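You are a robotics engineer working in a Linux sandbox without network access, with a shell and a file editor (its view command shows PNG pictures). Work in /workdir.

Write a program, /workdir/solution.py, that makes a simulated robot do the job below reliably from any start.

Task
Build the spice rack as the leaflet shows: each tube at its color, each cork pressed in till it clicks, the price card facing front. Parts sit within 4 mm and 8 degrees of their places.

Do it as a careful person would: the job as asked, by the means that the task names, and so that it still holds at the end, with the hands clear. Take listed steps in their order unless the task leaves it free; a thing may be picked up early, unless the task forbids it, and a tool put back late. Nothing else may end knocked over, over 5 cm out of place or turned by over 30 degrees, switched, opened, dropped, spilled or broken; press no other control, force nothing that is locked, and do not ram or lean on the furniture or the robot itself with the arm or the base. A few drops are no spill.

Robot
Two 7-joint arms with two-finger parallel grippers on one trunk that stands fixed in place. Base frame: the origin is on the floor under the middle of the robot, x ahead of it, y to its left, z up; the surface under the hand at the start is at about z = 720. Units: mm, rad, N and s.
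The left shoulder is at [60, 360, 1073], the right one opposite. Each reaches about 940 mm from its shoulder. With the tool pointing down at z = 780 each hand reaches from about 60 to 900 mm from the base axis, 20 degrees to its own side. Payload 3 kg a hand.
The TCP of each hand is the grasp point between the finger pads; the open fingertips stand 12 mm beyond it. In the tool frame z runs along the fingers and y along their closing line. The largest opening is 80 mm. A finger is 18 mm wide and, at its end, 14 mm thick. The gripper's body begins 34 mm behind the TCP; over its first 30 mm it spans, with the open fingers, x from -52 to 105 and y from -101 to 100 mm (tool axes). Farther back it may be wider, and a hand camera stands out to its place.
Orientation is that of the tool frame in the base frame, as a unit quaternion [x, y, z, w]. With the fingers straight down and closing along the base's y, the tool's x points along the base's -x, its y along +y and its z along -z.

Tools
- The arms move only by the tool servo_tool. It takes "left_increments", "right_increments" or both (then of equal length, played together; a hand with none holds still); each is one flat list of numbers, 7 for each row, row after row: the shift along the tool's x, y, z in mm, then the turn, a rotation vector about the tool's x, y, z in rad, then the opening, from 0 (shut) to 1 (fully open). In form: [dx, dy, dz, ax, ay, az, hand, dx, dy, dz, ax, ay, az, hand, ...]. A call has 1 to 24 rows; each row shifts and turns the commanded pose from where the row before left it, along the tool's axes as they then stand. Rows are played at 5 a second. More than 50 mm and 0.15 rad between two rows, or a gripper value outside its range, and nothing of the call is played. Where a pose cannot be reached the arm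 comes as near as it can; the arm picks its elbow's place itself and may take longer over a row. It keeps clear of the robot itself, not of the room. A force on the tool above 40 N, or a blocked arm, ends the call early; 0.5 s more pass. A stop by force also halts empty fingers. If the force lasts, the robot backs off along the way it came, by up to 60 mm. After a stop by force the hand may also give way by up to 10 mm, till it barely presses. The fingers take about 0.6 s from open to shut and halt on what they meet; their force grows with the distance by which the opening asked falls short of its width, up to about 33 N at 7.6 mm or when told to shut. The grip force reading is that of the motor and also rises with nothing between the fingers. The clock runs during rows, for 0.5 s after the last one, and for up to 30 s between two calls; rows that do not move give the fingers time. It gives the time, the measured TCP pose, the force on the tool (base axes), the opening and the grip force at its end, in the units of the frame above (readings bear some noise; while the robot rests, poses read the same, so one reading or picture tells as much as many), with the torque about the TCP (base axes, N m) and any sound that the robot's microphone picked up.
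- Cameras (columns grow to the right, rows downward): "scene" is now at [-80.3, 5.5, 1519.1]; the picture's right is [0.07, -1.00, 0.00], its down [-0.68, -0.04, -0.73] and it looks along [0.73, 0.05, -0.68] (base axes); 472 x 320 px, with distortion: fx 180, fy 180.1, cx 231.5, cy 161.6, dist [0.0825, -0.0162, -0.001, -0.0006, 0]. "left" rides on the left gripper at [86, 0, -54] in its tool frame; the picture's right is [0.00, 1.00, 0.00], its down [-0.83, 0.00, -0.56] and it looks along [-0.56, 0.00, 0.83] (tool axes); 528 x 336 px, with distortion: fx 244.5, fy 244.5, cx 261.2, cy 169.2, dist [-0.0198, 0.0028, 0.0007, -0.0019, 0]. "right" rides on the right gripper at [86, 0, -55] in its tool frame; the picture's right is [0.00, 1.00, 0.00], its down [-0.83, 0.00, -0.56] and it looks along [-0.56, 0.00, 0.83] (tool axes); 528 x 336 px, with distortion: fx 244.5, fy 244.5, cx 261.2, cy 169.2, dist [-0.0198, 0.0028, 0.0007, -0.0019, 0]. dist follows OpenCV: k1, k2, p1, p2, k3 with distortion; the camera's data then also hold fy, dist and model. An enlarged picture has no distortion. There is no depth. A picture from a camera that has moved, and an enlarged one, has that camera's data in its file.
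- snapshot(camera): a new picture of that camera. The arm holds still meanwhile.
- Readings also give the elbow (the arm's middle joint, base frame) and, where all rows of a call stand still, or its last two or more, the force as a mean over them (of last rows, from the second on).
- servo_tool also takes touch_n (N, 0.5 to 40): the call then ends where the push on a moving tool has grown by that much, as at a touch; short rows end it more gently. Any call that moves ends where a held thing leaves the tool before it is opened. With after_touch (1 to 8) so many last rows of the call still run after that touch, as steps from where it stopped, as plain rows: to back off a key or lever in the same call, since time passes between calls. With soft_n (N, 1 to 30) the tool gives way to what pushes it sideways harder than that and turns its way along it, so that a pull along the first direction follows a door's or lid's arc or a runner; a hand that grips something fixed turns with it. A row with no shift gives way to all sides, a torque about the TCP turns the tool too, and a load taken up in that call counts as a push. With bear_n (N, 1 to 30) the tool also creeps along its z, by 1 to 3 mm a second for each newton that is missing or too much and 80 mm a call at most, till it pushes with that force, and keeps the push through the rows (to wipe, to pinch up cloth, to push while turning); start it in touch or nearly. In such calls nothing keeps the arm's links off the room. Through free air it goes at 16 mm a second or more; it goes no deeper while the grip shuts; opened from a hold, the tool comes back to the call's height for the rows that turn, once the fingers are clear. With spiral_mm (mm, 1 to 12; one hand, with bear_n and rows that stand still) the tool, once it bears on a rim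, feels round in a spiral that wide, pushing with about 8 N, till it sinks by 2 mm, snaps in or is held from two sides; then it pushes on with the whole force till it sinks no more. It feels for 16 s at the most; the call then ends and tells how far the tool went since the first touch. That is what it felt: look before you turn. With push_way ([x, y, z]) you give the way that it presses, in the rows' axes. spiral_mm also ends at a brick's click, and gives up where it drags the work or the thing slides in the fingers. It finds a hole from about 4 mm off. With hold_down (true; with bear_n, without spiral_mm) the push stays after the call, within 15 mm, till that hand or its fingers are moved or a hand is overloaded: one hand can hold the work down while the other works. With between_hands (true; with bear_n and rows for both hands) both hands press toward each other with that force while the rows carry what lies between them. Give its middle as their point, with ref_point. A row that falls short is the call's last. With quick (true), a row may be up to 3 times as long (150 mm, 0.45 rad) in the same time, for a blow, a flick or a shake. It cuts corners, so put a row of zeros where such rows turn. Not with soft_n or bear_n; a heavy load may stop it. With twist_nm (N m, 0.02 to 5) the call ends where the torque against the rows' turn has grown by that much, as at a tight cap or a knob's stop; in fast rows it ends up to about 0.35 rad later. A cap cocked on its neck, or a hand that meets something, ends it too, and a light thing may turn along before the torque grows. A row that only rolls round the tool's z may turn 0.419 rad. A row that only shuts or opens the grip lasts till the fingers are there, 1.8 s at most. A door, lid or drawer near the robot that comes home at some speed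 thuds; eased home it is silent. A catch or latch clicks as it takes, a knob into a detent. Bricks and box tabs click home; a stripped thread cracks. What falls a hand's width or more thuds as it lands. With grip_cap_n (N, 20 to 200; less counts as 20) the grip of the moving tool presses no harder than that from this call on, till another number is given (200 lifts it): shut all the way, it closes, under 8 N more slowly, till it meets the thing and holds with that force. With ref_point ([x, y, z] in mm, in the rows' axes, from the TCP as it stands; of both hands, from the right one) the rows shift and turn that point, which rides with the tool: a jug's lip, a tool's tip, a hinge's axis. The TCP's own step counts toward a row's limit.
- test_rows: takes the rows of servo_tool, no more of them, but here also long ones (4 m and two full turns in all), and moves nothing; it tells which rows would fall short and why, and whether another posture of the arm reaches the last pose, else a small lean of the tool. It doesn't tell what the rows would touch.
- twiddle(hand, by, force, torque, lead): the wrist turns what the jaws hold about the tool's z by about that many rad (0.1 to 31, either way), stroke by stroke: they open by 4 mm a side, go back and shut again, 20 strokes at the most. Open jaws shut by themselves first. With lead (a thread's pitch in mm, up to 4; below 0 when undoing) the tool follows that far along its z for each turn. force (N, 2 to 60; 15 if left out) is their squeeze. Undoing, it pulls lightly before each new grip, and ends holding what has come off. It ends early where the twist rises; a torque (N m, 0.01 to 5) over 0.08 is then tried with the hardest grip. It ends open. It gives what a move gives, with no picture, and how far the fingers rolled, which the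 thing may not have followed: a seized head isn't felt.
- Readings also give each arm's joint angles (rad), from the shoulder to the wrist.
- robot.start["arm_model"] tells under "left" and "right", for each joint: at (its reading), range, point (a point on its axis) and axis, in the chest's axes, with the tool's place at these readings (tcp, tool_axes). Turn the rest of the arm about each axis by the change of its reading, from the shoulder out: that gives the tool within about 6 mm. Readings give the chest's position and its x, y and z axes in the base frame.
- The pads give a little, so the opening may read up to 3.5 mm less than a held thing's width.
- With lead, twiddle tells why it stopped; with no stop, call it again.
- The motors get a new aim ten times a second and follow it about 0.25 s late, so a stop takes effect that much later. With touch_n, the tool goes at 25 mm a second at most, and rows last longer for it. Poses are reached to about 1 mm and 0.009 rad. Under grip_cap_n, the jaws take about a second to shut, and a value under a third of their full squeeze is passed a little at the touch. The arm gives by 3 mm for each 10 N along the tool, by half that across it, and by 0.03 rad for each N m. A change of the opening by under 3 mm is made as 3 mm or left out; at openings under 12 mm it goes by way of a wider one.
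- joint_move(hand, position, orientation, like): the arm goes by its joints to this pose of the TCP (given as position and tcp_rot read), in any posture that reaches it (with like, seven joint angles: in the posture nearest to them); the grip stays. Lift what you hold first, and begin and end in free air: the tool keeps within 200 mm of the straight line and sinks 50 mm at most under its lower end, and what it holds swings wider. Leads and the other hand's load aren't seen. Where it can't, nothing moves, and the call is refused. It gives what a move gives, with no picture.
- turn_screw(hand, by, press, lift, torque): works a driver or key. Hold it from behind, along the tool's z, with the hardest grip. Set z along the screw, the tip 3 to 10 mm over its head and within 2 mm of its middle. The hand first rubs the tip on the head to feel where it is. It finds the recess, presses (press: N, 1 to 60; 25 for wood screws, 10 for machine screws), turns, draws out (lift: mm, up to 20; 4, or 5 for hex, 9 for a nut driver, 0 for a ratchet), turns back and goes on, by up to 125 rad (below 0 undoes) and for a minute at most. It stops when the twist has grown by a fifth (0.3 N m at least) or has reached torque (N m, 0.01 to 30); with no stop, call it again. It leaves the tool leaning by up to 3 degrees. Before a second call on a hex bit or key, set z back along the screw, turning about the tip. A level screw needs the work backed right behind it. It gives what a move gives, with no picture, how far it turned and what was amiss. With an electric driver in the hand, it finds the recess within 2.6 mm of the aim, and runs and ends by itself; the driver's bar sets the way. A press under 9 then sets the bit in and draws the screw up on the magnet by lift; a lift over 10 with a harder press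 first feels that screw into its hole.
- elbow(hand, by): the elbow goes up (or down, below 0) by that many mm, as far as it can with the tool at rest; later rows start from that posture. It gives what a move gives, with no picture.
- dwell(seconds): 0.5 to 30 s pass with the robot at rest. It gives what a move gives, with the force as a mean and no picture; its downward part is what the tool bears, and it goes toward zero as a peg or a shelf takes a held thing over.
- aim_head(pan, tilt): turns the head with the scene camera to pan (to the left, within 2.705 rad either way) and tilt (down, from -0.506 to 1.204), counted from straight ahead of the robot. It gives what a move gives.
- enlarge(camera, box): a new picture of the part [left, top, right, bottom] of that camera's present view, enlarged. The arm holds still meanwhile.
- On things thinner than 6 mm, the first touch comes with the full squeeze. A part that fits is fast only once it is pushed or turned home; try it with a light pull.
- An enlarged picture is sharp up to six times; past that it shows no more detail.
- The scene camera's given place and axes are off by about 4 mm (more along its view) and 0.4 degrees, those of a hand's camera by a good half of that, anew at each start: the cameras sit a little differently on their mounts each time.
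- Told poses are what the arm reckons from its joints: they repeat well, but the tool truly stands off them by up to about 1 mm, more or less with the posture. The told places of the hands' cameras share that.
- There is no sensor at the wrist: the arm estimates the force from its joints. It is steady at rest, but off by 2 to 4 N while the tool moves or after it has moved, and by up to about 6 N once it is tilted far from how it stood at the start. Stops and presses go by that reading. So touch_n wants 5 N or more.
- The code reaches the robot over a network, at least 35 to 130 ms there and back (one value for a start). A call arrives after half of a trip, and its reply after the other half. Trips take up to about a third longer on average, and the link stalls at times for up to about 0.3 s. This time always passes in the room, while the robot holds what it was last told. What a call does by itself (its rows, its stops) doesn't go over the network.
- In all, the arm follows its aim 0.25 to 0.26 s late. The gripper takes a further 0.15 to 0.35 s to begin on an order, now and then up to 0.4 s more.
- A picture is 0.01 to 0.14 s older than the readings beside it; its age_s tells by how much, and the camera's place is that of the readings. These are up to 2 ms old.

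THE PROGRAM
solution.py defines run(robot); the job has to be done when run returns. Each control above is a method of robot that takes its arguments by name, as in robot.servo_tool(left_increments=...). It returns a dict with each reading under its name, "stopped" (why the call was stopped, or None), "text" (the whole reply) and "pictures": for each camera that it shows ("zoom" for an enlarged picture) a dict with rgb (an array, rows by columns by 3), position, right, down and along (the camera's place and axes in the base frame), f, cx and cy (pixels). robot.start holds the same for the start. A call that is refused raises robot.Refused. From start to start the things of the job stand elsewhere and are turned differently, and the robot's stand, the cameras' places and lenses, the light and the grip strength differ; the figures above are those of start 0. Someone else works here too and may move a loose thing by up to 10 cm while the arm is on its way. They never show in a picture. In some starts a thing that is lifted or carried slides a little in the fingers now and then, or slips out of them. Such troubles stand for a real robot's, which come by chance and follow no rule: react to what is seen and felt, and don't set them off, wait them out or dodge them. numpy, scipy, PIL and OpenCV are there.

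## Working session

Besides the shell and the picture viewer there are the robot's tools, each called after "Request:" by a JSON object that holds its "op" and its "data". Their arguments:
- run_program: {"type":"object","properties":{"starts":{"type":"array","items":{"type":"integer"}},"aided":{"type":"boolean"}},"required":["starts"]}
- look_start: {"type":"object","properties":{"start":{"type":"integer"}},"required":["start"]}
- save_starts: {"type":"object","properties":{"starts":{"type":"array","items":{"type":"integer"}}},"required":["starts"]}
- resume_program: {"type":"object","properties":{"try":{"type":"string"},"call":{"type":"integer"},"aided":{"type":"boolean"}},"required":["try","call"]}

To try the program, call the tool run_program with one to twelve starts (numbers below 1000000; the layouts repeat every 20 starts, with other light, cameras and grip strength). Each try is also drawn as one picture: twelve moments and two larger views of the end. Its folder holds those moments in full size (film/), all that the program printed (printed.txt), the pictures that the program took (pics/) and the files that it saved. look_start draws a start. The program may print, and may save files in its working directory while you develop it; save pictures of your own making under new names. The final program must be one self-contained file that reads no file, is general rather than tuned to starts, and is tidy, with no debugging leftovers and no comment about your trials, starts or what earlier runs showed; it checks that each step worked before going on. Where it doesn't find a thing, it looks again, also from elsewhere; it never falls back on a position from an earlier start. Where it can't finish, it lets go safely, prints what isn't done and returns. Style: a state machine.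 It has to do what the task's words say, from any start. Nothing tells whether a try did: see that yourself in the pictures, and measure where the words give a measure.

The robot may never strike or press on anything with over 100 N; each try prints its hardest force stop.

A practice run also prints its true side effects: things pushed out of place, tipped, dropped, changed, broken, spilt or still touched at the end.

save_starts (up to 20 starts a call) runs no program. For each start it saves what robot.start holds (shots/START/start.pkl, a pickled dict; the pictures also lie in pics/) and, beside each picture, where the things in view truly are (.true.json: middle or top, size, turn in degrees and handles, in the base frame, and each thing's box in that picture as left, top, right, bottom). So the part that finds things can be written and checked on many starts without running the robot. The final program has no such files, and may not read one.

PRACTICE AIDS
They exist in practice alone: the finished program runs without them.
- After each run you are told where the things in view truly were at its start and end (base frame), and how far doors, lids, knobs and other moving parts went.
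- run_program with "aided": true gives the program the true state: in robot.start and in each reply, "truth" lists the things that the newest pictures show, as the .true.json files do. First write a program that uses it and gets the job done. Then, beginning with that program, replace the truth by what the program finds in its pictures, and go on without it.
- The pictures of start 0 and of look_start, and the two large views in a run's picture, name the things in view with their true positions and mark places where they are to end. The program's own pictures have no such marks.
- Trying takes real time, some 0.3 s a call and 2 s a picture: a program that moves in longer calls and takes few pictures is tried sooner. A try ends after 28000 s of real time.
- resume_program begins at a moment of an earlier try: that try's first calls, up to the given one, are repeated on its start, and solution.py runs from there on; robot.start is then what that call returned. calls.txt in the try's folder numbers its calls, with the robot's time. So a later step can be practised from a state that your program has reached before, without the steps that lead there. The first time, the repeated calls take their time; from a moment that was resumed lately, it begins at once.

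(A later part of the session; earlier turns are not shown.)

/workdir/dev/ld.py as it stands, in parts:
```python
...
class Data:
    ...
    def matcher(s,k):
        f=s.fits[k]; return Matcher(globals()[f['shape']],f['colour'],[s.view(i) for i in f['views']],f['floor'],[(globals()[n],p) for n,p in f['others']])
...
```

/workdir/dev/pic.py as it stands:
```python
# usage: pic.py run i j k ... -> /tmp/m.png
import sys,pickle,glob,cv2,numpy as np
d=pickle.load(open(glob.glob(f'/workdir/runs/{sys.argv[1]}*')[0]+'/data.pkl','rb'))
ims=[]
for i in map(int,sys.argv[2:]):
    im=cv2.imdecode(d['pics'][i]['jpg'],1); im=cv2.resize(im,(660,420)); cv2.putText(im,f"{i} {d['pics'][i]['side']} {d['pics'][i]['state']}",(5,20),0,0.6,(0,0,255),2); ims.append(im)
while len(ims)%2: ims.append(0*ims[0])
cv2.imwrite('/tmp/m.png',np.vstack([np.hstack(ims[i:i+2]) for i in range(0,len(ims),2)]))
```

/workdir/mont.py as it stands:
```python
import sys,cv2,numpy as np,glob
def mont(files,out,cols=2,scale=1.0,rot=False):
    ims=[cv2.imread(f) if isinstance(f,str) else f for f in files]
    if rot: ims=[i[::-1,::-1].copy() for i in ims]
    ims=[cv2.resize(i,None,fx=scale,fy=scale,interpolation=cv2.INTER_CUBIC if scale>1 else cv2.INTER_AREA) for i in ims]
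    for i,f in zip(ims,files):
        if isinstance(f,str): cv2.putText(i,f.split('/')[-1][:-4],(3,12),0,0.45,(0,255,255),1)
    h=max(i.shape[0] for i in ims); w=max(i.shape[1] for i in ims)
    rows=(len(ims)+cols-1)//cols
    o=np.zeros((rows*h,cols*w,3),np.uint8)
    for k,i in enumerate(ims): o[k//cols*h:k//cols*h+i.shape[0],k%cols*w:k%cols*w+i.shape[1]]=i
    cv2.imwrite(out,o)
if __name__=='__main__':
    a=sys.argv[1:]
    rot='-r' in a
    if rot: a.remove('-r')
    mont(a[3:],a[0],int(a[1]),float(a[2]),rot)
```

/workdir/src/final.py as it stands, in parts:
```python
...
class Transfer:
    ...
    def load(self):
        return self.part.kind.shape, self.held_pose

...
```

Request:
{"op": "run_program", "data": {"starts": [40,41,42,43,44,45], "aided": true}}

```text
start 40: the program ran to its end; ended at 689 s after 339 calls; force stops 0; side effects: none; picture: runs/039_start40/film.png
truly, at the start (base frame, mm): dark rack end middle [672.0, 305.0, 767.0], turned -90.0 degrees; dark rack end middle [672.0, 375.0, 767.0], turned -90.0 degrees; holed rack rail middle [677.0, 70.0, 745.0], turned -90.0 degrees; yellow turmeric tube middle [857.0, 393.0, 779.0], turned -90.0 degrees; red paprika tube middle [767.0, 341.0, 779.0], turned -90.0 degrees; green matcha tube middle [857.0, 289.0, 779.0], turned -90.0 degrees; cream garlic tube middle [767.0, 445.0, 779.0], turned -90.0 degrees; brown cacao tube middle [767.0, 289.0, 779.0], turned -90.0 degrees; pink rock salt tube middle [857.0, 341.0, 779.0], turned -90.0 degrees; black nigella tube middle [767.0, 393.0, 779.0], turned -90.0 degrees; purple beet tube middle [857.0, 445.0, 779.0], turned -90.0 degrees; spice price card middle [667.0, -175.0, 754.0], turned -90.0 degrees;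 cork stopper middle [747.0, -155.0, 744.0], turned 90.0 degrees; cork stopper middle [747.0, -207.0, 744.0], turned 90.0 degrees; cork stopper middle [747.0, -259.0, 744.0], turned 90.0 degrees; cork stopper middle [747.0, -311.0, 744.0], turned 90.0 degrees
truly, at the end (base frame, mm): dark rack end middle [823.0, -83.0, 772.0], turned -90.0 degrees; dark rack end middle [823.0, 221.0, 772.0], turned -90.0 degrees; holed rack rail middle [823.0, 69.0, 801.0], turned -90.0 degrees; yellow turmeric tube middle [824.0, 189.0, 785.0], turned -147.0 degrees; red paprika tube middle [823.0, 154.0, 785.0], turned -144.0 degrees; green matcha tube middle [823.0, 120.0, 785.0], turned -130.0 degrees; cream garlic tube middle [823.0, 87.0, 785.0], turned -153.0 degrees; brown cacao tube middle [823.0, 53.0, 785.0], turned -139.0 degrees; pink rock salt tube middle [808.0, 345.0, 766.0], turned -175.0 degrees; black nigella tube middle [823.0, -15.0, 785.0], turned -148.0 degrees; purple beet tube middle [857.0, 445.0, 779.0], turned -90.0 degrees; spice price card middle [667.0, -175.0, 754.0], turned -90.0 degrees; cork stopper middle [747.0, -155.0, 744.0], turned 90.0 degrees; cork stopper middle [747.0, -207.0, 744.0], turned 90.0 degrees; cork stopper middle [747.0, -259.0, 744.0], turned 90.0 degrees; cork stopper middle [747.0, -311.0, 744.0], turned 90.0 degrees
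carry: lost
carry: the left hand does not reach [761. 444. 829.]
carry: the left hand does not reach [761. 444. 928.]
carry: the left hand does not reach [761. 444. 928.]
carry: the left hand does not reach [761. 444. 928.]
carry: the left hand does not reach [761. 444. 928.]
carry: the left hand does not reach [761. 444. 928.]
carry: the left hand does not reach [761. 444. 928.]
not done: pink, purple, cork, cork, cork, cork, cork, cork, cork, cork, card

start 41: the program ran to its end; ended at 1502 s after 738 calls; force stops 0; side effects: none; picture: runs/039_start41/film.png
truly, at the start (base frame, mm): dark rack end middle [672.0, 305.0, 767.0], turned -90.0 degrees; dark rack end middle [672.0, 375.0, 767.0], turned -90.0 degrees; holed rack rail middle [677.0, 70.0, 745.0], turned -90.0 degrees; yellow turmeric tube middle [857.0, 393.0, 779.0], turned -90.0 degrees; red paprika tube middle [767.0, 341.0, 779.0], turned -90.0 degrees; green matcha tube middle [857.0, 289.0, 779.0], turned -90.0 degrees; cream garlic tube middle [767.0, 445.0, 779.0], turned -90.0 degrees; brown cacao tube middle [767.0, 289.0, 779.0], turned -90.0 degrees; pink rock salt tube middle [857.0, 341.0, 779.0], turned -90.0 degrees; black nigella tube middle [767.0, 393.0, 779.0], turned -90.0 degrees; purple beet tube middle [857.0, 445.0, 779.0], turned -90.0 degrees; spice price card middle [667.0, -175.0, 754.0], turned -90.0 degrees; cork stopper middle [747.0, -155.0, 744.0], turned 90.0 degrees; cork stopper middle [747.0, -207.0, 744.0], turned 90.0 degrees; cork stopper middle [747.0, -259.0, 744.0], turned 90.0 degrees; cork stopper middle [747.0, -311.0, 744.0], turned 90.0 degrees
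truly, at the end (base frame, mm): dark rack end middle [824.0, -82.0, 772.0], turned -90.0 degrees; dark rack end middle [824.0, 223.0, 772.0], turned -90.0 degrees; holed rack rail middle [824.0, 70.0, 801.0], turned -90.0 degrees; yellow turmeric tube middle [824.0, 189.0, 785.0], turned -145.0 degrees; red paprika tube middle [824.0, 155.0, 785.0], turned -139.0 degrees; green matcha tube middle [824.0, 121.0, 785.0], turned -137.0 degrees; cream garlic tube middle [823.0, 86.0, 785.0], turned -146.0 degrees; brown cacao tube middle [823.0, 52.0, 785.0], turned -146.0 degrees; pink rock salt tube middle [823.0, 18.0, 785.0], turned -102.0 degrees; black nigella tube middle [823.0, -16.0, 785.0], turned -147.0 degrees; purple beet tube middle [824.0, -49.0, 785.0], turned -155.0 degrees; spice price card middle [667.0, -175.0, 754.0], turned -90.0 degrees; cork stopper middle [824.0, 189.0, 837.0], turned 71.0 degrees; cork stopper middle [824.0, 121.0, 837.0], turned 49.0 degrees; cork stopper middle [823.0, 52.0, 837.0], turned 141.0 degrees; cork stopper middle [823.0, 18.0, 837.0], turned 139.0 degrees
carry: lost
carry: lost
a cork was pressed, but no click was heard
carry: lost
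choose: no cork is in sight and within reach
choose: no cork is in sight and within reach
choose: no cork is in sight and within reach
choose: no cork is in sight and within reach
choose: no cork is in sight and within reach
not done: cork, card

start 42: the program ran to its end; ended at 1008 s after 462 calls; force stops 0; side effects: none; picture: runs/039_start42/film.png
truly, at the start (base frame, mm): dark rack end middle [672.0, 305.0, 767.0], turned -90.0 degrees; dark rack end middle [672.0, 375.0, 767.0], turned -90.0 degrees; holed rack rail middle [677.0, 70.0, 745.0], turned -90.0 degrees; yellow turmeric tube middle [857.0, 393.0, 779.0], turned -90.0 degrees; red paprika tube middle [767.0, 341.0, 779.0], turned -90.0 degrees; green matcha tube middle [857.0, 289.0, 779.0], turned -90.0 degrees; cream garlic tube middle [767.0, 445.0, 779.0], turned -90.0 degrees; brown cacao tube middle [767.0, 289.0, 779.0], turned -90.0 degrees; pink rock salt tube middle [857.0, 341.0, 779.0], turned -90.0 degrees; black nigella tube middle [767.0, 393.0, 779.0], turned -90.0 degrees; purple beet tube middle [857.0, 445.0, 779.0], turned -90.0 degrees; spice price card middle [667.0, -175.0, 754.0], turned -90.0 degrees; cork stopper middle [747.0, -155.0, 744.0], turned 90.0 degrees; cork stopper middle [747.0, -207.0, 744.0], turned 90.0 degrees; cork stopper middle [747.0, -259.0, 744.0], turned 90.0 degrees; cork stopper middle [747.0, -311.0, 744.0], turned 90.0 degrees
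truly, at the end (base frame, mm): dark rack end middle [824.0, -82.0, 772.0], turned -90.0 degrees; dark rack end middle [825.0, 223.0, 772.0], turned -90.0 degrees; holed rack rail middle [824.0, 71.0, 801.0], turned -90.0 degrees; yellow turmeric tube middle [823.0, 190.0, 785.0], turned -148.0 degrees; red paprika tube middle [823.0, 156.0, 785.0], turned -143.0 degrees; green matcha tube middle [824.0, 122.0, 785.0], turned -140.0 degrees; cream garlic tube middle [824.0, 88.0, 785.0], turned -152.0 degrees; brown cacao tube middle [825.0, 54.0, 785.0], turned -140.0 degrees; pink rock salt tube middle [824.0, 20.0, 785.0], turned -143.0 degrees; black nigella tube middle [825.0, -14.0, 785.0], turned -148.0 degrees; purple beet tube middle [936.0, 442.0, 738.0], turned -93.0 degrees; spice price card middle [667.0, -175.0, 754.0], turned -90.0 degrees; cork stopper middle [747.0, -155.0, 744.0], turned 90.0 degrees; cork stopper middle [747.0, -207.0, 744.0], turned 90.0 degrees; cork stopper middle [747.0, -259.0, 744.0], turned 90.0 degrees; cork stopper middle [747.0, -311.0, 744.0], turned 90.0 degrees
carry: lost
choose: no tube is in sight and within reach
grasp: the left hand does not reach [936. 440. 777.]
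choose: no tube is in sight and within reach
choose: no tube is in sight and within reach
choose: no tube is in sight and within reach
choose: no tube is in sight and within reach
choose: no tube is in sight and within reach
not done: purple, cork, cork, cork, cork, cork, cork, cork, cork, card

start 43: the program ran to its end; ended at 1593 s after 804 calls; force stops 1, the hardest at 40 N; side effects: none; picture: runs/039_start43/film.png
truly, at the start (base frame, mm): dark rack end middle [672.0, 305.0, 767.0], turned -90.0 degrees; dark rack end middle [672.0, 375.0, 767.0], turned -90.0 degrees; holed rack rail middle [677.0, 70.0, 745.0], turned -90.0 degrees; yellow turmeric tube middle [857.0, 393.0, 779.0], turned -90.0 degrees; red paprika tube middle [767.0, 341.0, 779.0], turned -90.0 degrees; green matcha tube middle [857.0, 289.0, 779.0], turned -90.0 degrees; cream garlic tube middle [767.0, 445.0, 779.0], turned -90.0 degrees; brown cacao tube middle [767.0, 289.0, 779.0], turned -90.0 degrees; pink rock salt tube middle [857.0, 341.0, 779.0], turned -90.0 degrees; black nigella tube middle [767.0, 393.0, 779.0], turned -90.0 degrees; purple beet tube middle [857.0, 445.0, 779.0], turned -90.0 degrees; spice price card middle [667.0, -175.0, 754.0], turned -90.0 degrees; cork stopper middle [747.0, -155.0, 744.0], turned 90.0 degrees; cork stopper middle [747.0, -207.0, 744.0], turned 90.0 degrees; cork stopper middle [747.0, -259.0, 744.0], turned 90.0 degrees; cork stopper middle [747.0, -311.0, 744.0], turned 90.0 degrees
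truly, at the end (base frame, mm): dark rack end middle [827.0, -81.0, 772.0], turned -90.0 degrees; dark rack end middle [825.0, 223.0, 772.0], turned -89.0 degrees; holed rack rail middle [827.0, 70.0, 801.0], turned -89.0 degrees; yellow turmeric tube middle [824.0, 190.0, 785.0], turned -145.0 degrees; red paprika tube middle [825.0, 156.0, 785.0], turned -143.0 degrees; green matcha tube middle [825.0, 122.0, 785.0], turned -136.0 degrees; cream garlic tube middle [826.0, 87.0, 785.0], turned 169.0 degrees; brown cacao tube middle [826.0, 53.0, 785.0], turned -139.0 degrees; pink rock salt tube middle [827.0, 19.0, 785.0], turned -150.0 degrees; black nigella tube middle [826.0, -15.0, 785.0], turned -147.0 degrees; purple beet tube middle [827.0, -48.0, 785.0], turned -149.0 degrees; spice price card middle [667.0, -175.0, 754.0], turned -90.0 degrees; cork stopper middle [825.0, 190.0, 837.0], turned 65.0 degrees; cork stopper middle [826.0, 87.0, 837.0], turned 131.0 degrees; cork stopper middle [826.0, 53.0, 837.0], turned 137.0 degrees; cork stopper middle [827.0, 19.0, 837.0], turned 138.0 degrees
carry: lost
grasp: the fingers met something at the tube
grasp: the fingers met something at the tube
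choose: no tube is in sight and within reach
carry: lost
carry: lost
a cork was pressed, but no click was heard
choose: no cork is in sight and within reach
choose: no cork is in sight and within reach
not done: cork, card

start 44: the program ran to its end; ended at 1327 s after 714 calls; force stops 1, the hardest at 42 N; side effects: none; picture: runs/039_start44/film.png
truly, at the start (base frame, mm): dark rack end middle [672.0, 305.0, 767.0], turned -90.0 degrees; dark rack end middle [672.0, 375.0, 767.0], turned -90.0 degrees; holed rack rail middle [677.0, 70.0, 745.0], turned -90.0 degrees; yellow turmeric tube middle [857.0, 393.0, 779.0], turned -90.0 degrees; red paprika tube middle [767.0, 341.0, 779.0], turned -90.0 degrees; green matcha tube middle [857.0, 289.0, 779.0], turned -90.0 degrees; cream garlic tube middle [767.0, 445.0, 779.0], turned -90.0 degrees; brown cacao tube middle [767.0, 289.0, 779.0], turned -90.0 degrees; pink rock salt tube middle [857.0, 341.0, 779.0], turned -90.0 degrees; black nigella tube middle [767.0, 393.0, 779.0], turned -90.0 degrees; purple beet tube middle [857.0, 445.0, 779.0], turned -90.0 degrees; spice price card middle [667.0, -175.0, 754.0], turned -90.0 degrees; cork stopper middle [747.0, -155.0, 744.0], turned 90.0 degrees; cork stopper middle [747.0, -207.0, 744.0], turned 90.0 degrees; cork stopper middle [747.0, -259.0, 744.0], turned 90.0 degrees; cork stopper middle [747.0, -311.0, 744.0], turned 90.0 degrees
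truly, at the end (base frame, mm): dark rack end middle [825.0, -82.0, 772.0], turned -90.0 degrees; dark rack end middle [824.0, 222.0, 772.0], turned -90.0 degrees; holed rack rail middle [825.0, 71.0, 801.0], turned -90.0 degrees; yellow turmeric tube middle [824.0, 190.0, 785.0], turned -126.0 degrees; red paprika tube middle [824.0, 156.0, 785.0], turned -144.0 degrees; green matcha tube middle [825.0, 122.0, 785.0], turned -141.0 degrees; cream garlic tube middle [824.0, 87.0, 785.0], turned -147.0 degrees; brown cacao tube middle [823.0, 54.0, 785.0], turned -146.0 degrees; pink rock salt tube middle [824.0, 19.0, 785.0], turned -146.0 degrees; black nigella tube middle [824.0, -14.0, 785.0], turned -147.0 degrees; purple beet tube middle [825.0, -49.0, 785.0], turned -151.0 degrees; spice price card middle [782.0, 70.0, 760.0], turned -90.0 degrees; cork stopper middle [824.0, 190.0, 837.0], turned 68.0 degrees; cork stopper middle [825.0, 122.0, 837.0], turned 78.0 degrees; cork stopper middle [824.0, 54.0, 837.0], turned -156.0 degrees; cork stopper middle [824.0, -14.0, 837.0], turned 140.0 degrees
carry: lost
carry: lost
carry: lost
a cork was pressed, but no click was heard
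the rack is built

start 45: the program ran to its end; ended at 892 s after 402 calls; force stops 0; side effects: none; picture: runs/039_start45/film.png
truly, at the start (base frame, mm): dark rack end middle [672.0, 305.0, 767.0], turned -90.0 degrees; dark rack end middle [672.0, 375.0, 767.0], turned -90.0 degrees; holed rack rail middle [677.0, 70.0, 745.0], turned -90.0 degrees; yellow turmeric tube middle [857.0, 393.0, 779.0], turned -90.0 degrees; red paprika tube middle [767.0, 341.0, 779.0], turned -90.0 degrees; green matcha tube middle [857.0, 289.0, 779.0], turned -90.0 degrees; cream garlic tube middle [767.0, 445.0, 779.0], turned -90.0 degrees; brown cacao tube middle [767.0, 289.0, 779.0], turned -90.0 degrees; pink rock salt tube middle [857.0, 341.0, 779.0], turned -90.0 degrees; black nigella tube middle [767.0, 393.0, 779.0], turned -90.0 degrees; purple beet tube middle [857.0, 445.0, 779.0], turned -90.0 degrees; spice price card middle [667.0, -175.0, 754.0], turned -90.0 degrees; cork stopper middle [747.0, -155.0, 744.0], turned 90.0 degrees; cork stopper middle [747.0, -207.0, 744.0], turned 90.0 degrees; cork stopper middle [747.0, -259.0, 744.0], turned 90.0 degrees; cork stopper middle [747.0, -311.0, 744.0], turned 90.0 degrees
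truly, at the end (base frame, mm): dark rack end middle [824.0, -82.0, 772.0], turned -90.0 degrees; dark rack end middle [824.0, 222.0, 772.0], turned -90.0 degrees; holed rack rail middle [823.0, 70.0, 801.0], turned -90.0 degrees; yellow turmeric tube middle [824.0, 190.0, 785.0], turned -152.0 degrees; red paprika tube middle [823.0, 156.0, 785.0], turned -143.0 degrees; green matcha tube middle [862.0, 245.0, 758.0], turned 119.0 degrees; cream garlic tube middle [823.0, 87.0, 785.0], turned -152.0 degrees; brown cacao tube middle [824.0, 53.0, 785.0], turned -135.0 degrees; pink rock salt tube middle [823.0, 20.0, 785.0], turned -140.0 degrees; black nigella tube middle [824.0, -14.0, 785.0], turned -152.0 degrees; purple beet tube middle [823.0, -48.0, 785.0], turned -151.0 degrees; spice price card middle [667.0, -175.0, 754.0], turned -90.0 degrees; cork stopper middle [747.0, -155.0, 744.0], turned 90.0 degrees; cork stopper middle [747.0, -207.0, 744.0], turned 90.0 degrees; cork stopper middle [747.0, -259.0, 744.0], turned 90.0 degrees; cork stopper middle [747.0, -311.0, 744.0], turned 90.0 degrees
carry: lost
choose: no tube is in sight and within reach
choose: no tube is in sight and within reach
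choose: no tube is in sight and within reach
choose: no tube is in sight and within reach
choose: no tube is in sight and within reach
choose: no tube is in sight and within reach
choose: no tube is in sight and within reach
not done: green, cork, cork, cork, cork, cork, cork, cork, cork, card
```

```bash
cd /workdir; for d in runs/039*; do echo $d; awk '/INJECT/{f=1} f&&/INJECT|STRAY|TROUBLE|^==|Error|^end/{print} /verify OK/{f=0}' $d/log.txt | grep -v "carry lost" | cut -c1-170; done
```

```text
runs/039_start40
  INJECT pink 53 [ 3.  -4.8  0. ]
  STRAY pink [854.  381.2 764.2] lean 89 head 93 true [854.0, 382.0, 766.0] yaw -176.0 tilt 90 err [ 0.  -0.8 -1.8]
== black left -> [823.6 -16.7 784.3] from [767.2 393.2 777.7] grip 30 call 248 t454
runs/039_start41
  INJECT pink 53 [2.8 3.3 0. ]
== pink left -> [823.8  19.  784.8] from [857.3 341.3 779. ] grip 30 call 237 t403
  INJECT cork 50 [-5.  -4.3  0. ]
  STRAY cork [ 815.1 -205.5  744.2] lean 0 head 0 true [747.0, -259.0, 744.0] yaw 90.0 tilt 0 err [68.1 53.5  0.2]
== cork right -> [823.8  86.5 836.8] from [ 815.1 -205.5  744.2] grip 36 call 449 t794
  STRAY cork [859.9  21.5 744.8] lean 81 head -1 true [839.0, 137.0, 837.0] yaw 49.0 tilt 13 err [  20.9 -115.5  -92.2]
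== cork right -> [822.5  89.1 836.8] from [ 812.  -259.7  742.3] grip 36 call 499 t894
  INJECT cork 48 [-6.3  1.2  0. ]
  STRAY cork MISSING
== cork right -> [824.   53.3 836.8] from [ 745.4 -257.8  742.4] grip 30 call 597 t1124
runs/039_start42
  INJECT purple 54 [-3.9 -1.2  0. ]
  STRAY purple [917.9 439.  755.7] lean 104 head 179 true [936.0, 442.0, 738.0] yaw -93.0 tilt 98 err [-18.1  -3.   17.7]
== purple left -> [669.4  69.9 739.7] from [917.9 439.  755.7] grip 70 call 288 t466
  STRAY purple MISSING
  TROUBLE choose no tube is in sight and within reach call 316
  STRAY purple [934.2 438.8 750.8] lean 79 head -5 true [936.0, 442.0, 738.0] yaw -93.0 tilt 98 err [-1.8 -3.2 12.8]
== purple left -> [669.4  69.9 739.7] from [934.2 438.8 750.8] grip 112 call 334 t610
  TROUBLE grasp the left hand does not reach [936. 440. 777.] call 340
  STRAY purple [919.  438.7 750.8] lean 80 head -5 true [936.0, 442.0, 738.0] yaw -93.0 tilt 98 err [-17.   -3.3  12.8]
== purple left -> [669.4  69.9 739.7] from [919.  438.7 750.8] grip 112 call 362 t689
  STRAY purple MISSING
  TROUBLE choose no tube is in sight and within reach call 386
  STRAY purple MISSING
  TROUBLE choose no tube is in sight and within reach call 408
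  STRAY purple [915.5 440.9 743.8] lean 95 head -1 true [936.0, 442.0, 738.0] yaw -93.0 tilt 98 err [-20.5  -1.1   5.8]
  TROUBLE choose no tube is in sight and within reach call 426
  STRAY purple MISSING
  TROUBLE choose no tube is in sight and within reach call 444
  STRAY purple MISSING
  TROUBLE choose no tube is in sight and within reach call 462
end 1008.5 calls 462
runs/039_start43
  INJECT cream 42 [0.7 4.9 0. ]
  STRAY cream MISSING
== brown left -> [824.6  53.2 784.4] from [767.2 289.  778.3] grip 30 call 195 t332
  INJECT cork 54 [-3. -6.  0.]
== cork right -> [824.7  53.1 836.4] from [ 748.1 -259.   743.4] grip 30 call 639 t1258
  INJECT cork 37 [ 6.  -4.4  0. ]
  STRAY cork [ 808.3 -254.9  741. ] lean 0 head 0 true [747.0, -311.0, 744.0] yaw 90.0 tilt 0 err [61.3 56.1 -3. ]
== cork right -> [824.6  18.9 836.4] from [ 808.3 -254.9  741. ] grip 30 call 690 t1356
  STRAY cork MISSING
== cork right -> [826.4  20.4 836.4] from [ 747.7 -310.9  743.7] grip 30 call 742 t1459
runs/039_start44
  INJECT yellow 45 [-3.  3.  0.]
== yellow left -> [824.  189.6 784.2] from [856.9 393.5 777.7] grip 30 call 123 t221
  INJECT cork 48 [4.3 6.3 0. ]
  STRAY cork [ 751.4 -200.5  754. ] lean 0 head 0 true [751.0, -201.0, 754.0] yaw 90.0 tilt 0 err [ 0.4  0.5 -0. ]
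== cork right -> [717.2  20.7 740.2] from [ 751.4 -200.5  754. ] grip 30 call 411 t710
  INJECT cork 38 [ 5.7 -2.7  0. ]
  STRAY cork [ 743.6 -260.2  741.7] lean 0 head 0 true [747.0, -259.0, 749.0] yaw 83.0 tilt 47 err [-3.4 -1.2 -7.3]
== cork right -> [824.4  53.8 836.2] from [ 743.6 -260.2  741.7] grip 30 call 509 t903
  STRAY cork [722.   16.3 740.4] lean 180 head 180 true [722.0, 16.0, 741.0] yaw 129.0 tilt 180 err [ 0.   0.3 -0.6]
== cork right -> [673.1 120.7 743.8] from [722.   16.3 740.4] grip 135 call 559 t1002
  STRAY cork [661.3 121.2 740.8] lean 63 head -0 true [661.0, 120.0, 741.0] yaw -95.0 tilt 63 err [ 0.3  1.2 -0.2]
== cork left -> [824.1  54.7 836.2] from [661.3 121.2 740.8] grip 45 call 598 t1105
runs/039_start45
  INJECT green 60 [-0.1  4.7  0. ]
  STRAY green [861.4 243.9 760.1] lean 108 head -79 true [862.0, 245.0, 758.0] yaw 119.0 tilt 112 err [-0.6 -1.1  2.1]
== cream left -> [823.5  86.5 784.7] from [767.4 444.3 778.3] grip 30 call 169 t289
```

```bash
cd /workdir; awk '/INJECT/{f=1} f' runs/039_start40/log.txt | grep -v "fit.*BASE" | awk '/^== black/{g=1} g' | cut -c1-230 | head -40
```

```text
== black left -> [823.6 -16.7 784.3] from [767.2 393.2 777.7] grip 30 call 248 t454
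  fit80 TUBE v[72] s=0.53/0.71 at [766.9 393.1 777.8] d [-0.3 -0.1  0.2] [ 0.  0. -0.] true [767.0, 393.0, 779.0] yaw -90.0 tilt 0 err [-0.1  0.1 -1.2] 0.3s
    #253 t493 l {'touch_n': 10} [763.9, 393.0, 819.4] F[0.6, -1.6, -0.3] gap 38.4 []
    #254 t494 l {'grip_cap_n': 200} [764.0, 392.9, 819.5] F[0.6, -1.8, -0.2] gap 21.4 []
  fit82 TUBE v[74, 75] s=0.52/0.71 at [823.5 -16.5 879.1] d [-0.3  0.1  0.6] [0. 0. 0.] true [824.0, -16.0, 881.0] yaw -148.0 tilt 0 err [-0.5 -0.5 -1.9] 0.5s
  fit83 TUBE v[74, 75] s=0.52/0.73 at [823.5 -16.5 879. ] d [-0.4  0.1  0.7] [0.  0.2 0. ] true [824.0, -16.0, 881.0] yaw -148.0 tilt 0 err [-0.5 -0.5 -2. ] 0.4s
  hold [-18.5   0.   38.1] pitch 30.0 -> INSERT
    #262 t506 l {'touch_n': 12} [821.8, -14.0, 901.5] F[-0.2, 0.7, -0.9] gap 21.4 []
    #263 t511 l {'touch_n': 7.0} [821.2, -13.3, 831.4] F[1.0, 0.4, -1.3] gap 21.4 []
    #264 t513 l {'touch_n': 7.0} [821.4, -13.2, 825.6] F[-1.3, 0.7, 1.8] gap 21.4 []
  insert -> RELEASE short -1.0 clicked False true [823.0, -15.0, 785.0] yaw -148.0 tilt 0 err [ 0.  -0.7 -1.6]
  fit84 TUBE v[76, 77] s=0.54/0.62 at [823.2 -15.2 783.8] d [-0.4  1.5 -5.5] [-0.2 -0.5 -0. ] true [823.0, -15.0, 785.0] yaw -148.0 tilt 0 err [ 0.2 -0.2 -1.2] 0.4s
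  verify OK
== pink left -> [669.4  70.  739.3] from [854.  381.2 764.2] grip 90 call 268 t516
  fit85 TUBE v[78, 79] s=0.18/0.08 at [856.  380.6 767.8] d [ 3.6  2.  -0.7] [ 0.  -6.5 -0. ] true [802.0, 346.0, 766.0] yaw -175.0 tilt 90 err [54.  34.6  1.8] 0.6s
  fit86 TUBE v[78, 79] s=0.16/0.08 at [853.9 372.2 768.1] d [ 3.8  0.6 -6. ] [3.6 5.4 0. ] true [802.0, 346.0, 766.0] yaw -175.0 tilt 90 err [51.9 26.2  2.1] 0.4s
  RACK moved 0.4 to [811.5  68.5 737.3] 
  fit92 TUBE v[80, 81, 82, 83, 84, 85, 86, 87] s=0.35/0.04 at [822.3  18.1 789.1] d [-1.   0.6 -0.2] [ 0.7 -0.4 -0. ]  0.5s
  fit93 TUBE v[80, 81, 82, 83, 84, 85, 86, 87] s=0.78/0.97 at [802. 346. 765.] d [-0.3 -0.2  0.9] [ 5.1  2.6 -0.1]  0.3s
  fit94 TUBE v[80, 81, 82, 83, 84, 85, 86, 87] s=0.79/0.97 at [802.  346.  764.9] d [ 6.6 -3.2 -1.1] [ 5.1  2.5 -0.2]  0.3s
  fit95 TUBE v[80, 81, 82, 83, 84, 85, 86, 87] s=0.66/0.97 at [803.2 331.4 764.7] d [-3.6 -1.  -1.3] [ 5.  -2.9 -0.1]  0.4s
  fit96 TUBE v[80, 81, 82, 83, 84, 85, 86, 87] s=0.66/0.97 at [803.3 331.4 764.5] d [6.2 2.  0.7] [ 5. -3.  0.]  0.4s
  fit97 TUBE v[80, 81, 82, 83, 84, 85, 86, 87] s=0.61/0.97 at [801.8 346.4 765.6] d [-2.7 -0.6  5.7] [ 4.9 -1.7 -0.2]  0.4s
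  fit98 TUBE v[80, 81, 82, 83, 84, 85, 86, 87] s=0.55/0.96 at [803.1 330.6 765.3] d [ 7.  -2.1 -2.4] [ 4.5  0.2 -0.2]  0.4s
  fit99 TUBE v[80, 81, 82, 83, 84, 85, 86, 87] s=0.57/0.53 at [800.6 361.2 765.7] d [-2.6 -0.6 -5.8] [ 4.5  0.  -0.2]  0.3s
  fit100 TUBE v[80, 81, 82, 83, 84, 85, 86, 87] s=0.77/0.97 at [802.1 346.1 764.9] d [ 5.5 -4.2 -0.3] [-12.8   3.   -0.3]  0.4s
  STRAY pink [802.  346.  764.9] lean 88 head 95 true [802.0, 346.0, 766.0] yaw -175.0 tilt 90 err [ 0.  -0.  -1.1]
  search -> CHOOSE call 299
== pink left -> [766.7 445.1 777.9] from [802.  346.  764.9] grip 70 call 299 t596
  fit101 TUBE v[88, 89] s=0.52/0.95 at [801.5 347.9 768. ] d [ 3.  -0.3  2.2] [-0.7  0.3 -0. ] true [802.0, 346.0, 766.0] yaw -175.0 tilt 90 err [-0.5  1.9  2. ] 0.7s
  fit102 TUBE v[88, 89] s=0.55/0.97 at [802.7 332.9 766.8] d [ 1.8  0.5 -2. ] [-0.6  0.5  0. ] true [802.0, 346.0, 766.0] yaw -175.0 tilt 90 err [  0.7 -13.1   0.8] 0.4s
    #305 t628 l {'touch_n': 10} [801.5, 347.6, 774.2] F[0.6, 0.8, -0.1] gap 38.4 []
    #306 t629 l {'grip_cap_n': 200} [801.6, 347.7, 774.0] F[0.6, 0.9, 0.0] gap 20.7 []
  TROUBLE carry the left hand does not reach [761. 444. 829.] call 311
  recover -> CARRY call 311
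    #314 UNWIND left [-0.07, -0.222, 0.131, 2.403, 0.035, 0.958, 0.038] None
  TROUBLE carry the left hand does not reach [761. 444. 928.] call 317
  recover -> CARRY call 317
  TROUBLE carry the left hand does not reach [761. 444. 928.] call 320
  recover -> CARRY call 320
```

```bash
cd /workdir; show(){ awk -v n=$2 '/INJECT/{c++} c==n' runs/039_start$1/log.txt | grep -v "fit.*BASE" | grep -v "grip_cap\|touch_n': 1[02]" | sed 's/; the commanded pose.*//; s/ [0-9.]*s$//' | cut -c1-200 | head -$3; }; show 41 2 32; echo; show 43 3 26
```

```text
  INJECT cork 50 [-5.  -4.3  0. ]
  recover -> CHOOSE call 425
  RACK moved 0.5 to [811.7  69.5 737.8] 
  STRAY cork [ 815.1 -205.5  744.2] lean 0 head 0 true [747.0, -259.0, 744.0] yaw 90.0 tilt 0 err [68.1 53.5  0.2]
  search -> CHOOSE call 449
== cork right -> [823.8  86.5 836.8] from [ 815.1 -205.5  744.2] grip 36 call 449 t794
  fit115 CORK v[121] s=0.47/1.00 at [ 817.  -202.7  744.2] d [2.4 2.4 0.1] [ 0.  0. -0.] true [747.0, -259.0, 744.0] yaw 90.0 tilt 0 err [70.  56.3  0.2]
  fit117 CORK v[123, 124] s=0.37/0.84 at [815.5  73.8 878.6] d [ 4.  0. -6.] [0. 0. 0.] true [823.0, 121.0, 837.0] yaw 46.0 tilt 0 err [ -7.5 -47.2  41.6]
  fit118 CORK v[123, 124] s=0.38/1.00 at [815.8  74.1 880.3] d [ 7.3  0.  -5.8] [ 0.  -8.7  0. ] true [823.0, 121.0, 837.0] yaw 46.0 tilt 0 err [ -7.2 -46.9  43.3]
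  fit119 TUBE v[123, 124] s=0.64/0.98 at [822.5  88.3 784.5] d [-1.3  1.8 -0.3] [-0.  0. -0.] true [823.0, 121.0, 837.0] yaw 46.0 tilt 0 err [ -0.5 -32.7 -52.5]
  hold [-3.7  0.   7.9] pitch 36.0 -> INSERT
    #465 t825 r {'touch_n': 7.0} [821.8, 87.1, 850.3] F[1.8, -1.5, 0.6] gap 24.8 ["stopped in row 7 (right hand): the force on the tool changed by as much as was asked
  insert -> PRESS short 4.9 clicked False true [823.0, 121.0, 837.0] yaw 46.0 tilt 0 err [ -0.3 -32.6   4.7]
    #466 t828 r {'touch_n': 22} [822.2, 87.3, 848.3] F[1.1, -2.8, 2.4] gap 23.2 ["stopped in row 11 (right hand): the force on the tool changed by as much as was asked
    #467 t832 r {'touch_n': 30} [826.4, 87.8, 835.9] F[1.3, -2.1, 0.4] gap 22.8 ["stopped in row 19 (right hand): the force on the tool changed by as much as was asked
  press -> RELEASE short -9.4 clicked False true [825.0, 121.0, 837.0] yaw 46.0 tilt 1 err [  2.5 -31.8  -9.7]
    #472 t843 r {'touch_n': 22} [825.4, 87.1, 856.7] F[0.2, -2.6, 18.3] gap 0.0 []
    #473 t846 r {'touch_n': 30} [828.8, 87.4, 843.9] F[1.5, -3.8, 4.6] gap 0.0 ["stopped in row 14 (right hand): the force on the tool changed by as much as was asked
  tamp clicked False
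  fit120 CORK v[125, 126] s=0.19/0.61 at [824.1  88.9 849.9] d [1.6 0.6 8.1] [-0.  0. -0.] true [839.0, 137.0, 837.0] yaw 49.0 tilt 13 err [-14.9 -48.1  12.9]
  verify BAD
  RACK moved 0.8 to [811.8  70.4 737.8] 
  fit126 CORK v[127, 128, 129, 130, 131, 132, 133, 134] s=0.22/0.71 at [825.6  86.4 844. ] d [ 3.1 -2.7  2.2] [-0.  0. -0.] 
  fit127 CORK v[127, 128, 129, 130, 131, 132, 133, 134] s=0.47/1.00 at [859.7 190.6 749.9] d [6.  1.1 0.1] [1.5 8.  0.1] 
  fit128 CORK v[127, 128, 129, 130, 131, 132, 133, 134] s=0.39/1.00 at [773.3  58.8 773.8] d [ 0.9 -2.1 -1.4] [-0.1 -2.5  0. ] 
  fit129 CORK v[127, 128, 129, 130, 131, 132, 133, 134] s=0.37/1.00 at [856.7 219.7 763.3] d [ 3.4 -2.9  0.1] [3.3 7.4 0.2] 
  fit130 CORK v[127, 128, 129, 130, 131, 132, 133, 134] s=0.47/0.99 at [858.5 -50.8 748.3] d [ 0.4  0.6 -0.2] [-3.3  8.7 -0.4] 
  fit131 CORK v[127, 128, 129, 130, 131, 132, 133, 134] s=0.50/0.99 at [859.9  21.5 744.8] d [0.9 2.2 0.2] [-0.9  9.1 -0.1] 
  fit132 CORK v[127, 128, 129, 130, 131, 132, 133, 134] s=0.43/1.00 at [781.6  51.9 742.2] d [-5.7 -0.1  1. ] [-0.9  5.   0. ] 
  fit133 CORK v[127, 128, 129, 130, 131, 132, 133, 134] s=0.31/1.00 at [781.3 224.5 743.8] d [-0.1  2.8 -2.6] [ -0.2 -12.4   0. ] 
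  fit134 CORK v[127, 128, 129, 130, 131, 132, 133, 134] s=0.52/1.00 at [778.9  54.  743.1] d [-4.8  2.2  1.8] [1.1 0.3 0. ] 
  STRAY cork [859.9  21.5 744.8] lean 81 head -1 true [839.0, 137.0, 837.0] yaw 49.0 tilt 13 err [  20.9 -115.5  -92.2]

  INJECT cork 37 [ 6.  -4.4  0. ]
  recover -> CHOOSE call 670
  RACK moved 0.3 to [812.6  69.9 737.4] 
  STRAY cork [ 808.3 -254.9  741. ] lean 0 head 0 true [747.0, -311.0, 744.0] yaw 90.0 tilt 0 err [61.3 56.1 -3. ]
  search -> CHOOSE call 690
== cork right -> [824.6  18.9 836.4] from [ 808.3 -254.9  741. ] grip 30 call 690 t1356
  fit209 CORK v[184] s=0.32/1.00 at [ 807.1 -256.7  741. ] d [-1.5 -1.6  0.1] [0. 0. 0.] true [747.0, -311.0, 744.0] yaw 90.0 tilt 0 err [60.1 54.3 -3. ]
  fit211 CORK v[186, 187] s=0.30/0.76 at [821.5  14.1 885.8] d [15.5  0.1 -7.6] [-0. -0. -0.] true [824.0, 54.0, 837.0] yaw 136.0 tilt 0 err [ -2.5 -39.9  48.8]
  fit212 CORK v[186, 187] s=0.32/0.76 at [821.3  13.9 885.1] d [13.6  0.1 -7.6] [-0.   5.4 -0. ] true [824.0, 54.0, 837.0] yaw 136.0 tilt 0 err [ -2.7 -40.1  48.1]
  fit213 TUBE v[186, 187] s=0.53/1.00 at [824.6  20.2 783.7] d [-0.   1.3 -0.7] [0. 0. 0.] true [824.0, 54.0, 837.0] yaw 136.0 tilt 0 err [  0.6 -33.8 -53.3]
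  hold [-6.7 -0.  14.8] pitch 30.0 -> INSERT
    #708 t1390 r {'touch_n': 7.0} [823.3, 19.6, 855.5] F[-1.0, -1.9, 1.8] gap 25.8 ["stopped in row 7 (right hand): the force on the tool changed by as much as was asked
  insert -> PRESS short 2.9 clicked False true [824.0, 54.0, 837.0] yaw 136.0 tilt 0 err [  0.3 -33.    2.3]
    #709 t1394 r {'touch_n': 22} [823.4, 18.4, 845.5] F[-0.3, -1.0, 1.3] gap 25.8 ["stopped in row 15 (right hand): the force on the tool changed by as much as was asked
    #710 t1397 r {'touch_n': 30} [826.2, 17.9, 841.9] F[-2.2, 1.4, -1.5] gap 20.7 ["stopped in row 14 (right hand): the force on the tool changed by as much as was asked
  press -> RELEASE short -10.6 clicked False true [828.0, 56.0, 837.0] yaw 137.0 tilt 2 err [ -0.4 -36.5 -11.2]
    #715 t1408 r {'touch_n': 22} [825.1, 19.0, 849.5] F[-1.5, -0.4, 9.0] gap 0.0 []
    #716 t1411 r {'touch_n': 30} [828.5, 18.0, 849.9] F[-0.2, -2.6, 5.6] gap 9.6 ['stopped in row 13 (right hand): the force on the tool passed its limit at 40 N (the readings are from after the stop)
  tamp clicked False
  fit214 CORK v[188, 189] s=0.16/0.16 at [826.7  22.3 832.3] d [ 2.1  2.1 -9.1] [0. 0. 0.] true [826.0, 53.0, 837.0] yaw 137.0 tilt 0 err [  0.7 -30.7  -4.7]
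  verify BAD
  RACK moved 1.4 to [814.   70.  737.4] 
  fit220 CORK v[190, 191, 192, 193, 194, 195, 196, 197] s=0.36/0.13 at [825.6  17.8 832.4] d [-0.8 -2.6 -9. ] [-0. -0.  0.] 
  fit221 CORK v[190, 191, 192, 193, 194, 195, 196, 197] s=0.52/0.00 at [782.2  54.1 736.4] d [-4.1 -2.4 -0.3] [ 0.3 -5.3 -0. ] 
  fit222 CORK v[190, 191, 192, 193, 194, 195, 196, 197] s=0.63/0.00 at [781.9  81.7 732.6] d [-4.9  0.3  0. ] [ -0.5 -11.1   0. ] 
  fit223 CORK v[190, 191, 192, 193, 194, 195, 196, 197] s=0.62/0.89 at [839.4 238.2 775.2] d [ 2.2  0.9 -0.3] [ 0.4 -3.3 -0. ] 
```

```bash
cd /workdir; cat dev/ld.py; python3 - <<'EOF'
import glob,pickle,collections,numpy as np
S=collections.defaultdict(list)
for d in sorted(glob.glob('runs/03[78]_*')):
    F=pickle.load(open(d+'/data.pkl','rb'))['fits']
    for i,f in enumerate(F):
        if f['state']=='align' and f['spans'][0]==16:
            if f['spans'][4]: S['align',f['shape'] if f['shape']!='TUBE' else f['name']].append(max(f['score'],F[i-1]['score']))
        elif f['state']=='locate': S['locate',f['shape'] if f['shape']!='TUBE' else f['name']].append(f['score'])
for k in sorted(S): print(k,len(S[k]),np.round(np.percentile(S[k],[0,5,50,100]),2))
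EOF
python3 dev/pic.py 039_start41 121 123 124; cp /tmp/m.png /tmp/a.png; python3 dev/pic.py 039_start43 184 186 187; python3 -c "
import cv2,numpy as np
a,b=cv2.imread('/tmp/a.png'),cv2.imread('/tmp/m.png'); m=np.vstack([a,b]); print(m.shape); cv2.imwrite('/tmp/m.png',cv2.resize(m,None,fx=1200/m.shape[1],fy=1200/m.shape[1],interpolation=cv2.INTER_AREA))"
```

```text
import sys,pickle,time,glob
sys.path.insert(0,'/workdir')
exec(open('/workdir/src/final.py').read())
from mont import mont
np.set_printoptions(precision=2,suppress=True,linewidth=200)
def img(p): return cv2.imdecode(p['jpg'],1)
class Data:
    def __init__(s,run):
        s.dir=glob.glob(f'/workdir/runs/{run}*')[0]; s.d=pickle.load(open(s.dir+'/data.pkl','rb')); s.pics=s.d['pics']; s.fits=s.d['fits']; s.base=s.d['base']
        s.cams={h:Camera(c,b) for h,(c,b) in s.d['cams'].items()}
    def view(s,i):
        p=s.pics[i]; v=View(dict(p,rgb=img(p)[...,::-1]),s.cams[p['side']],p.get('trim',np.eye(4))@p['hands'][p['side']=='right'][1],[(hand_shape(g),T) for g,T in p['hands']]); v.index=i; v.img=img(p); return v
    def matcher(s,k):
        f=s.fits[k]; return Matcher(globals()[f['shape']],f['colour'],[s.view(i) for i in f['views']],f['floor'],[(globals()[n],p) for n,p in f['others']])
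    def show(s,k,pose=None):
        m=s.matcher(k); ims=[draw(v,m.shape,s.fits[k]['out'] if pose is None else pose,m.floor,m.others) for v in m.views]
        for im in ims: cv2.putText(im,f"{k} {s.fits[k]['state']} {s.fits[k]['score']:.2f}",(3,14),0,.5,(0,255,255),1)
        return ims
def draw(view,shape,pose,floor=-np.inf,others=(),im=None,col=(255,0,255)):
    if im is None: im=view.img.copy()
    o=view.outline(shape,pose,floor,others)
    for u,r in zip(view.project(place(pose,o[:,:3])),o):
        cv2.circle(im,tuple(np.round(u).astype(int).tolist()),1,col if r[6:].any() else (255,255,0),-1)
    return im
def told(p): return frame(p['position'],Rotation.from_matrix(np.transpose([p[k] for k in('right','down','along')])).as_matrix())
def recal(D,told_axes=False):
    for h,c in D.cams.items():
        p=next(p for p in D.pics if p['side']==h); c.mount=inv(p['hands'][h=='right'][1])@told(p)
    if told_axes:
        M=turn((-26.8,-26.8,87.08))
        for p in D.pics: p['hands'][p['side']=='right'][1][:3,:3]=(told(p)@inv(M))[:3,:3]
        for c in D.cams.values(): c.mount[:3,:3]=M[:3,:3]
    sv=[D.view(i) for i,p in enumerate(D.pics) if p['state']=='survey'][2:14]
    centre_camera(D.cams['left'],sv[4:8]); centre_camera(D.cams['right'],sv[8:12])
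    old=D.base; D.base=calibrate(list(D.cams.values()),sv,D.base); return old
('align', 'CARD') 12 [0.86 0.88 0.93 0.96]
('align', 'CORK') 120 [0.47 0.53 0.59 0.66]
('align', 'END') 24 [0.69 0.7  0.74 0.84]
('align', 'RAIL') 12 [0.63 0.68 0.74 0.78]
('align', 'black') 12 [0.41 0.45 0.52 0.55]
('align', 'brown') 12 [0.42 0.46 0.53 0.58]
('align', 'cream') 12 [0.43 0.44 0.51 0.53]
('align', 'green') 12 [0.44 0.48 0.55 0.61]
('align', 'pink') 14 [0.48 0.48 0.54 0.62]
('align', 'purple') 12 [0.5  0.5  0.54 0.57]
('align', 'red') 12 [0.46 0.48 0.58 0.61]
('align', 'yellow') 12 [0.51 0.51 0.61 0.65]
('locate', 'CARD') 12 [0.71 0.73 0.85 0.88]
('locate', 'CORK') 122 [0.64 0.66 0.7  0.73]
('locate', 'END') 24 [0.79 0.79 0.84 0.89]
('locate', 'RAIL') 13 [0.85 0.85 0.87 0.88]
('locate', 'black') 12 [0.45 0.47 0.51 0.58]
('locate', 'brown') 12 [0.47 0.48 0.52 0.6 ]
('locate', 'cream') 12 [0.57 0.58 0.6  0.64]
('locate', 'green') 12 [0.44 0.46 0.5  0.58]
('locate', 'pink') 22 [0.49 0.5  0.56 0.83]
('locate', 'purple') 12 [0.44 0.45 0.49 0.58]
('locate', 'red') 12 [0.52 0.52 0.57 0.6 ]
('locate', 'yellow') 13 [0.52 0.52 0.57 0.62]
(1680, 1320, 3)
```

View /tmp/m.png

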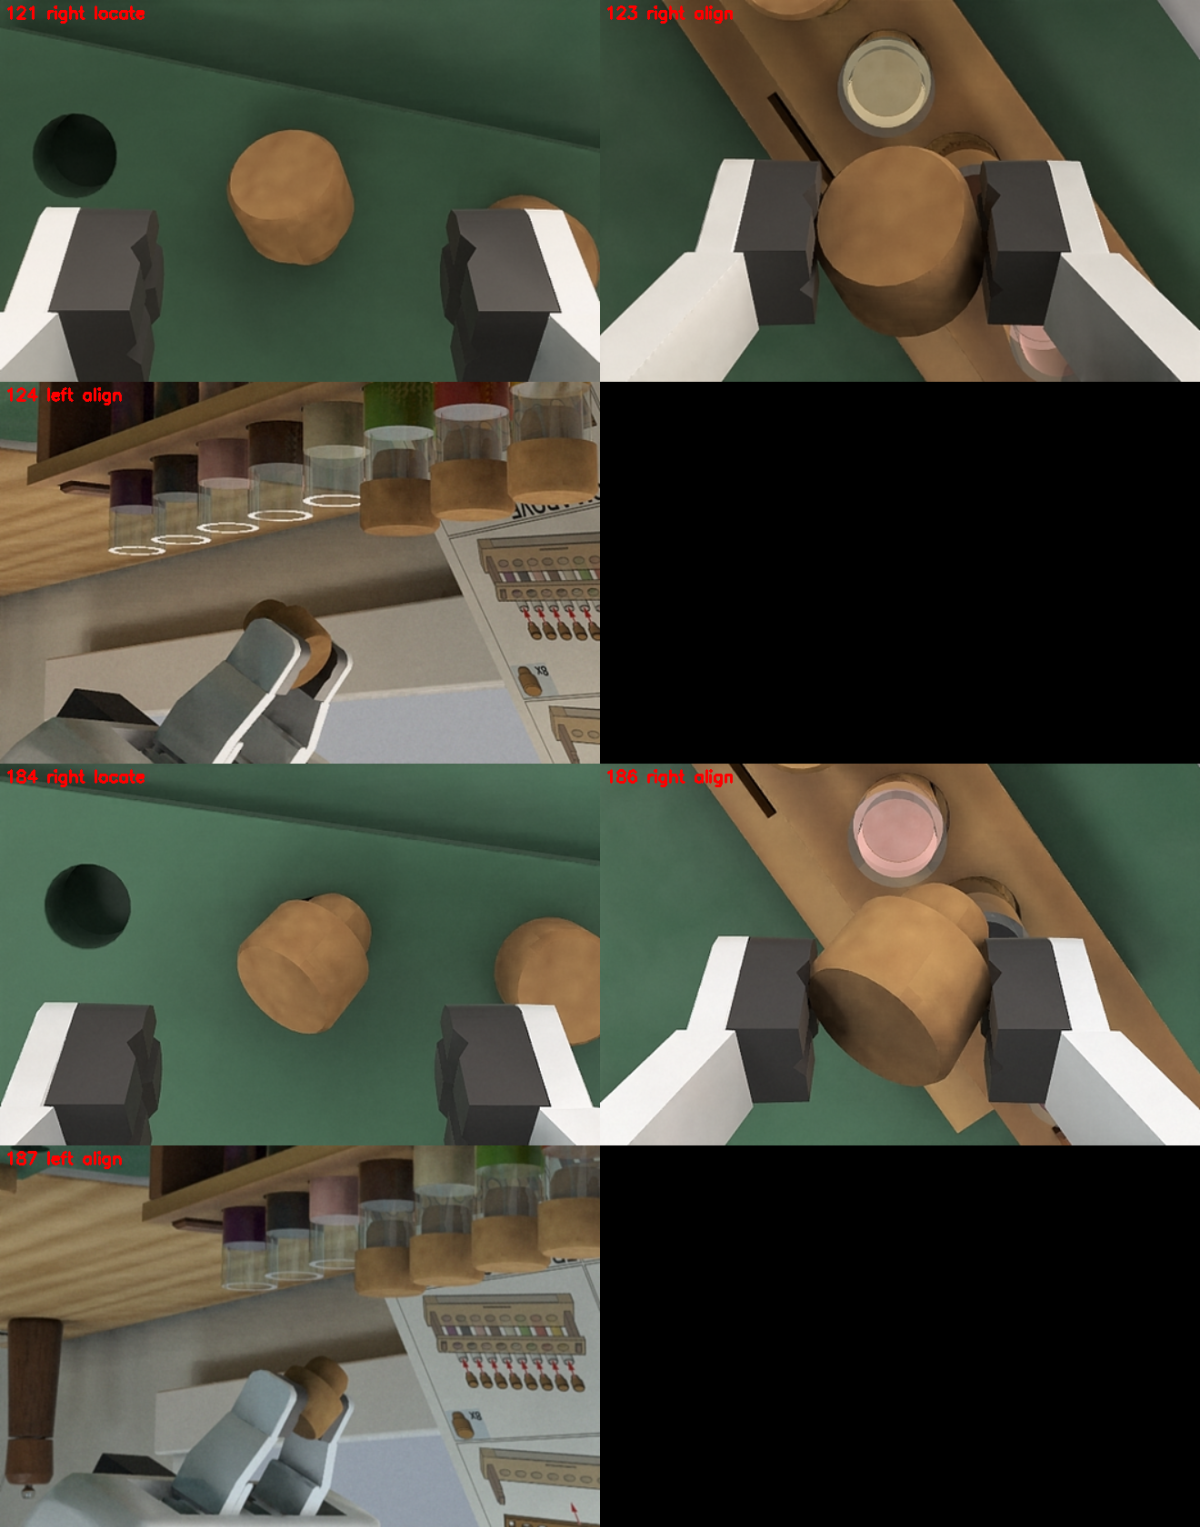

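```bash
cd /workdir; cat > /tmp/v.py <<'EOF'
exec(open('dev/ld.py').read())
ims=[]
for run,ks in (('038_start110',(86,87,108,109,126,127)),('039_start40',(101,102))):
    D=Data(run)
    for k in ks[::2]:
        m=D.matcher(k); ims+=[v.img for v in m.views]
ims=[cv2.resize(i,(330,210),interpolation=cv2.INTER_AREA) for i in ims]
cv2.imwrite('/tmp/m.png',np.vstack([np.hstack(ims[i:i+4]) for i in range(0,len(ims),4)]))
EOF
python3 /tmp/v.py
```

```text
(no output)
```

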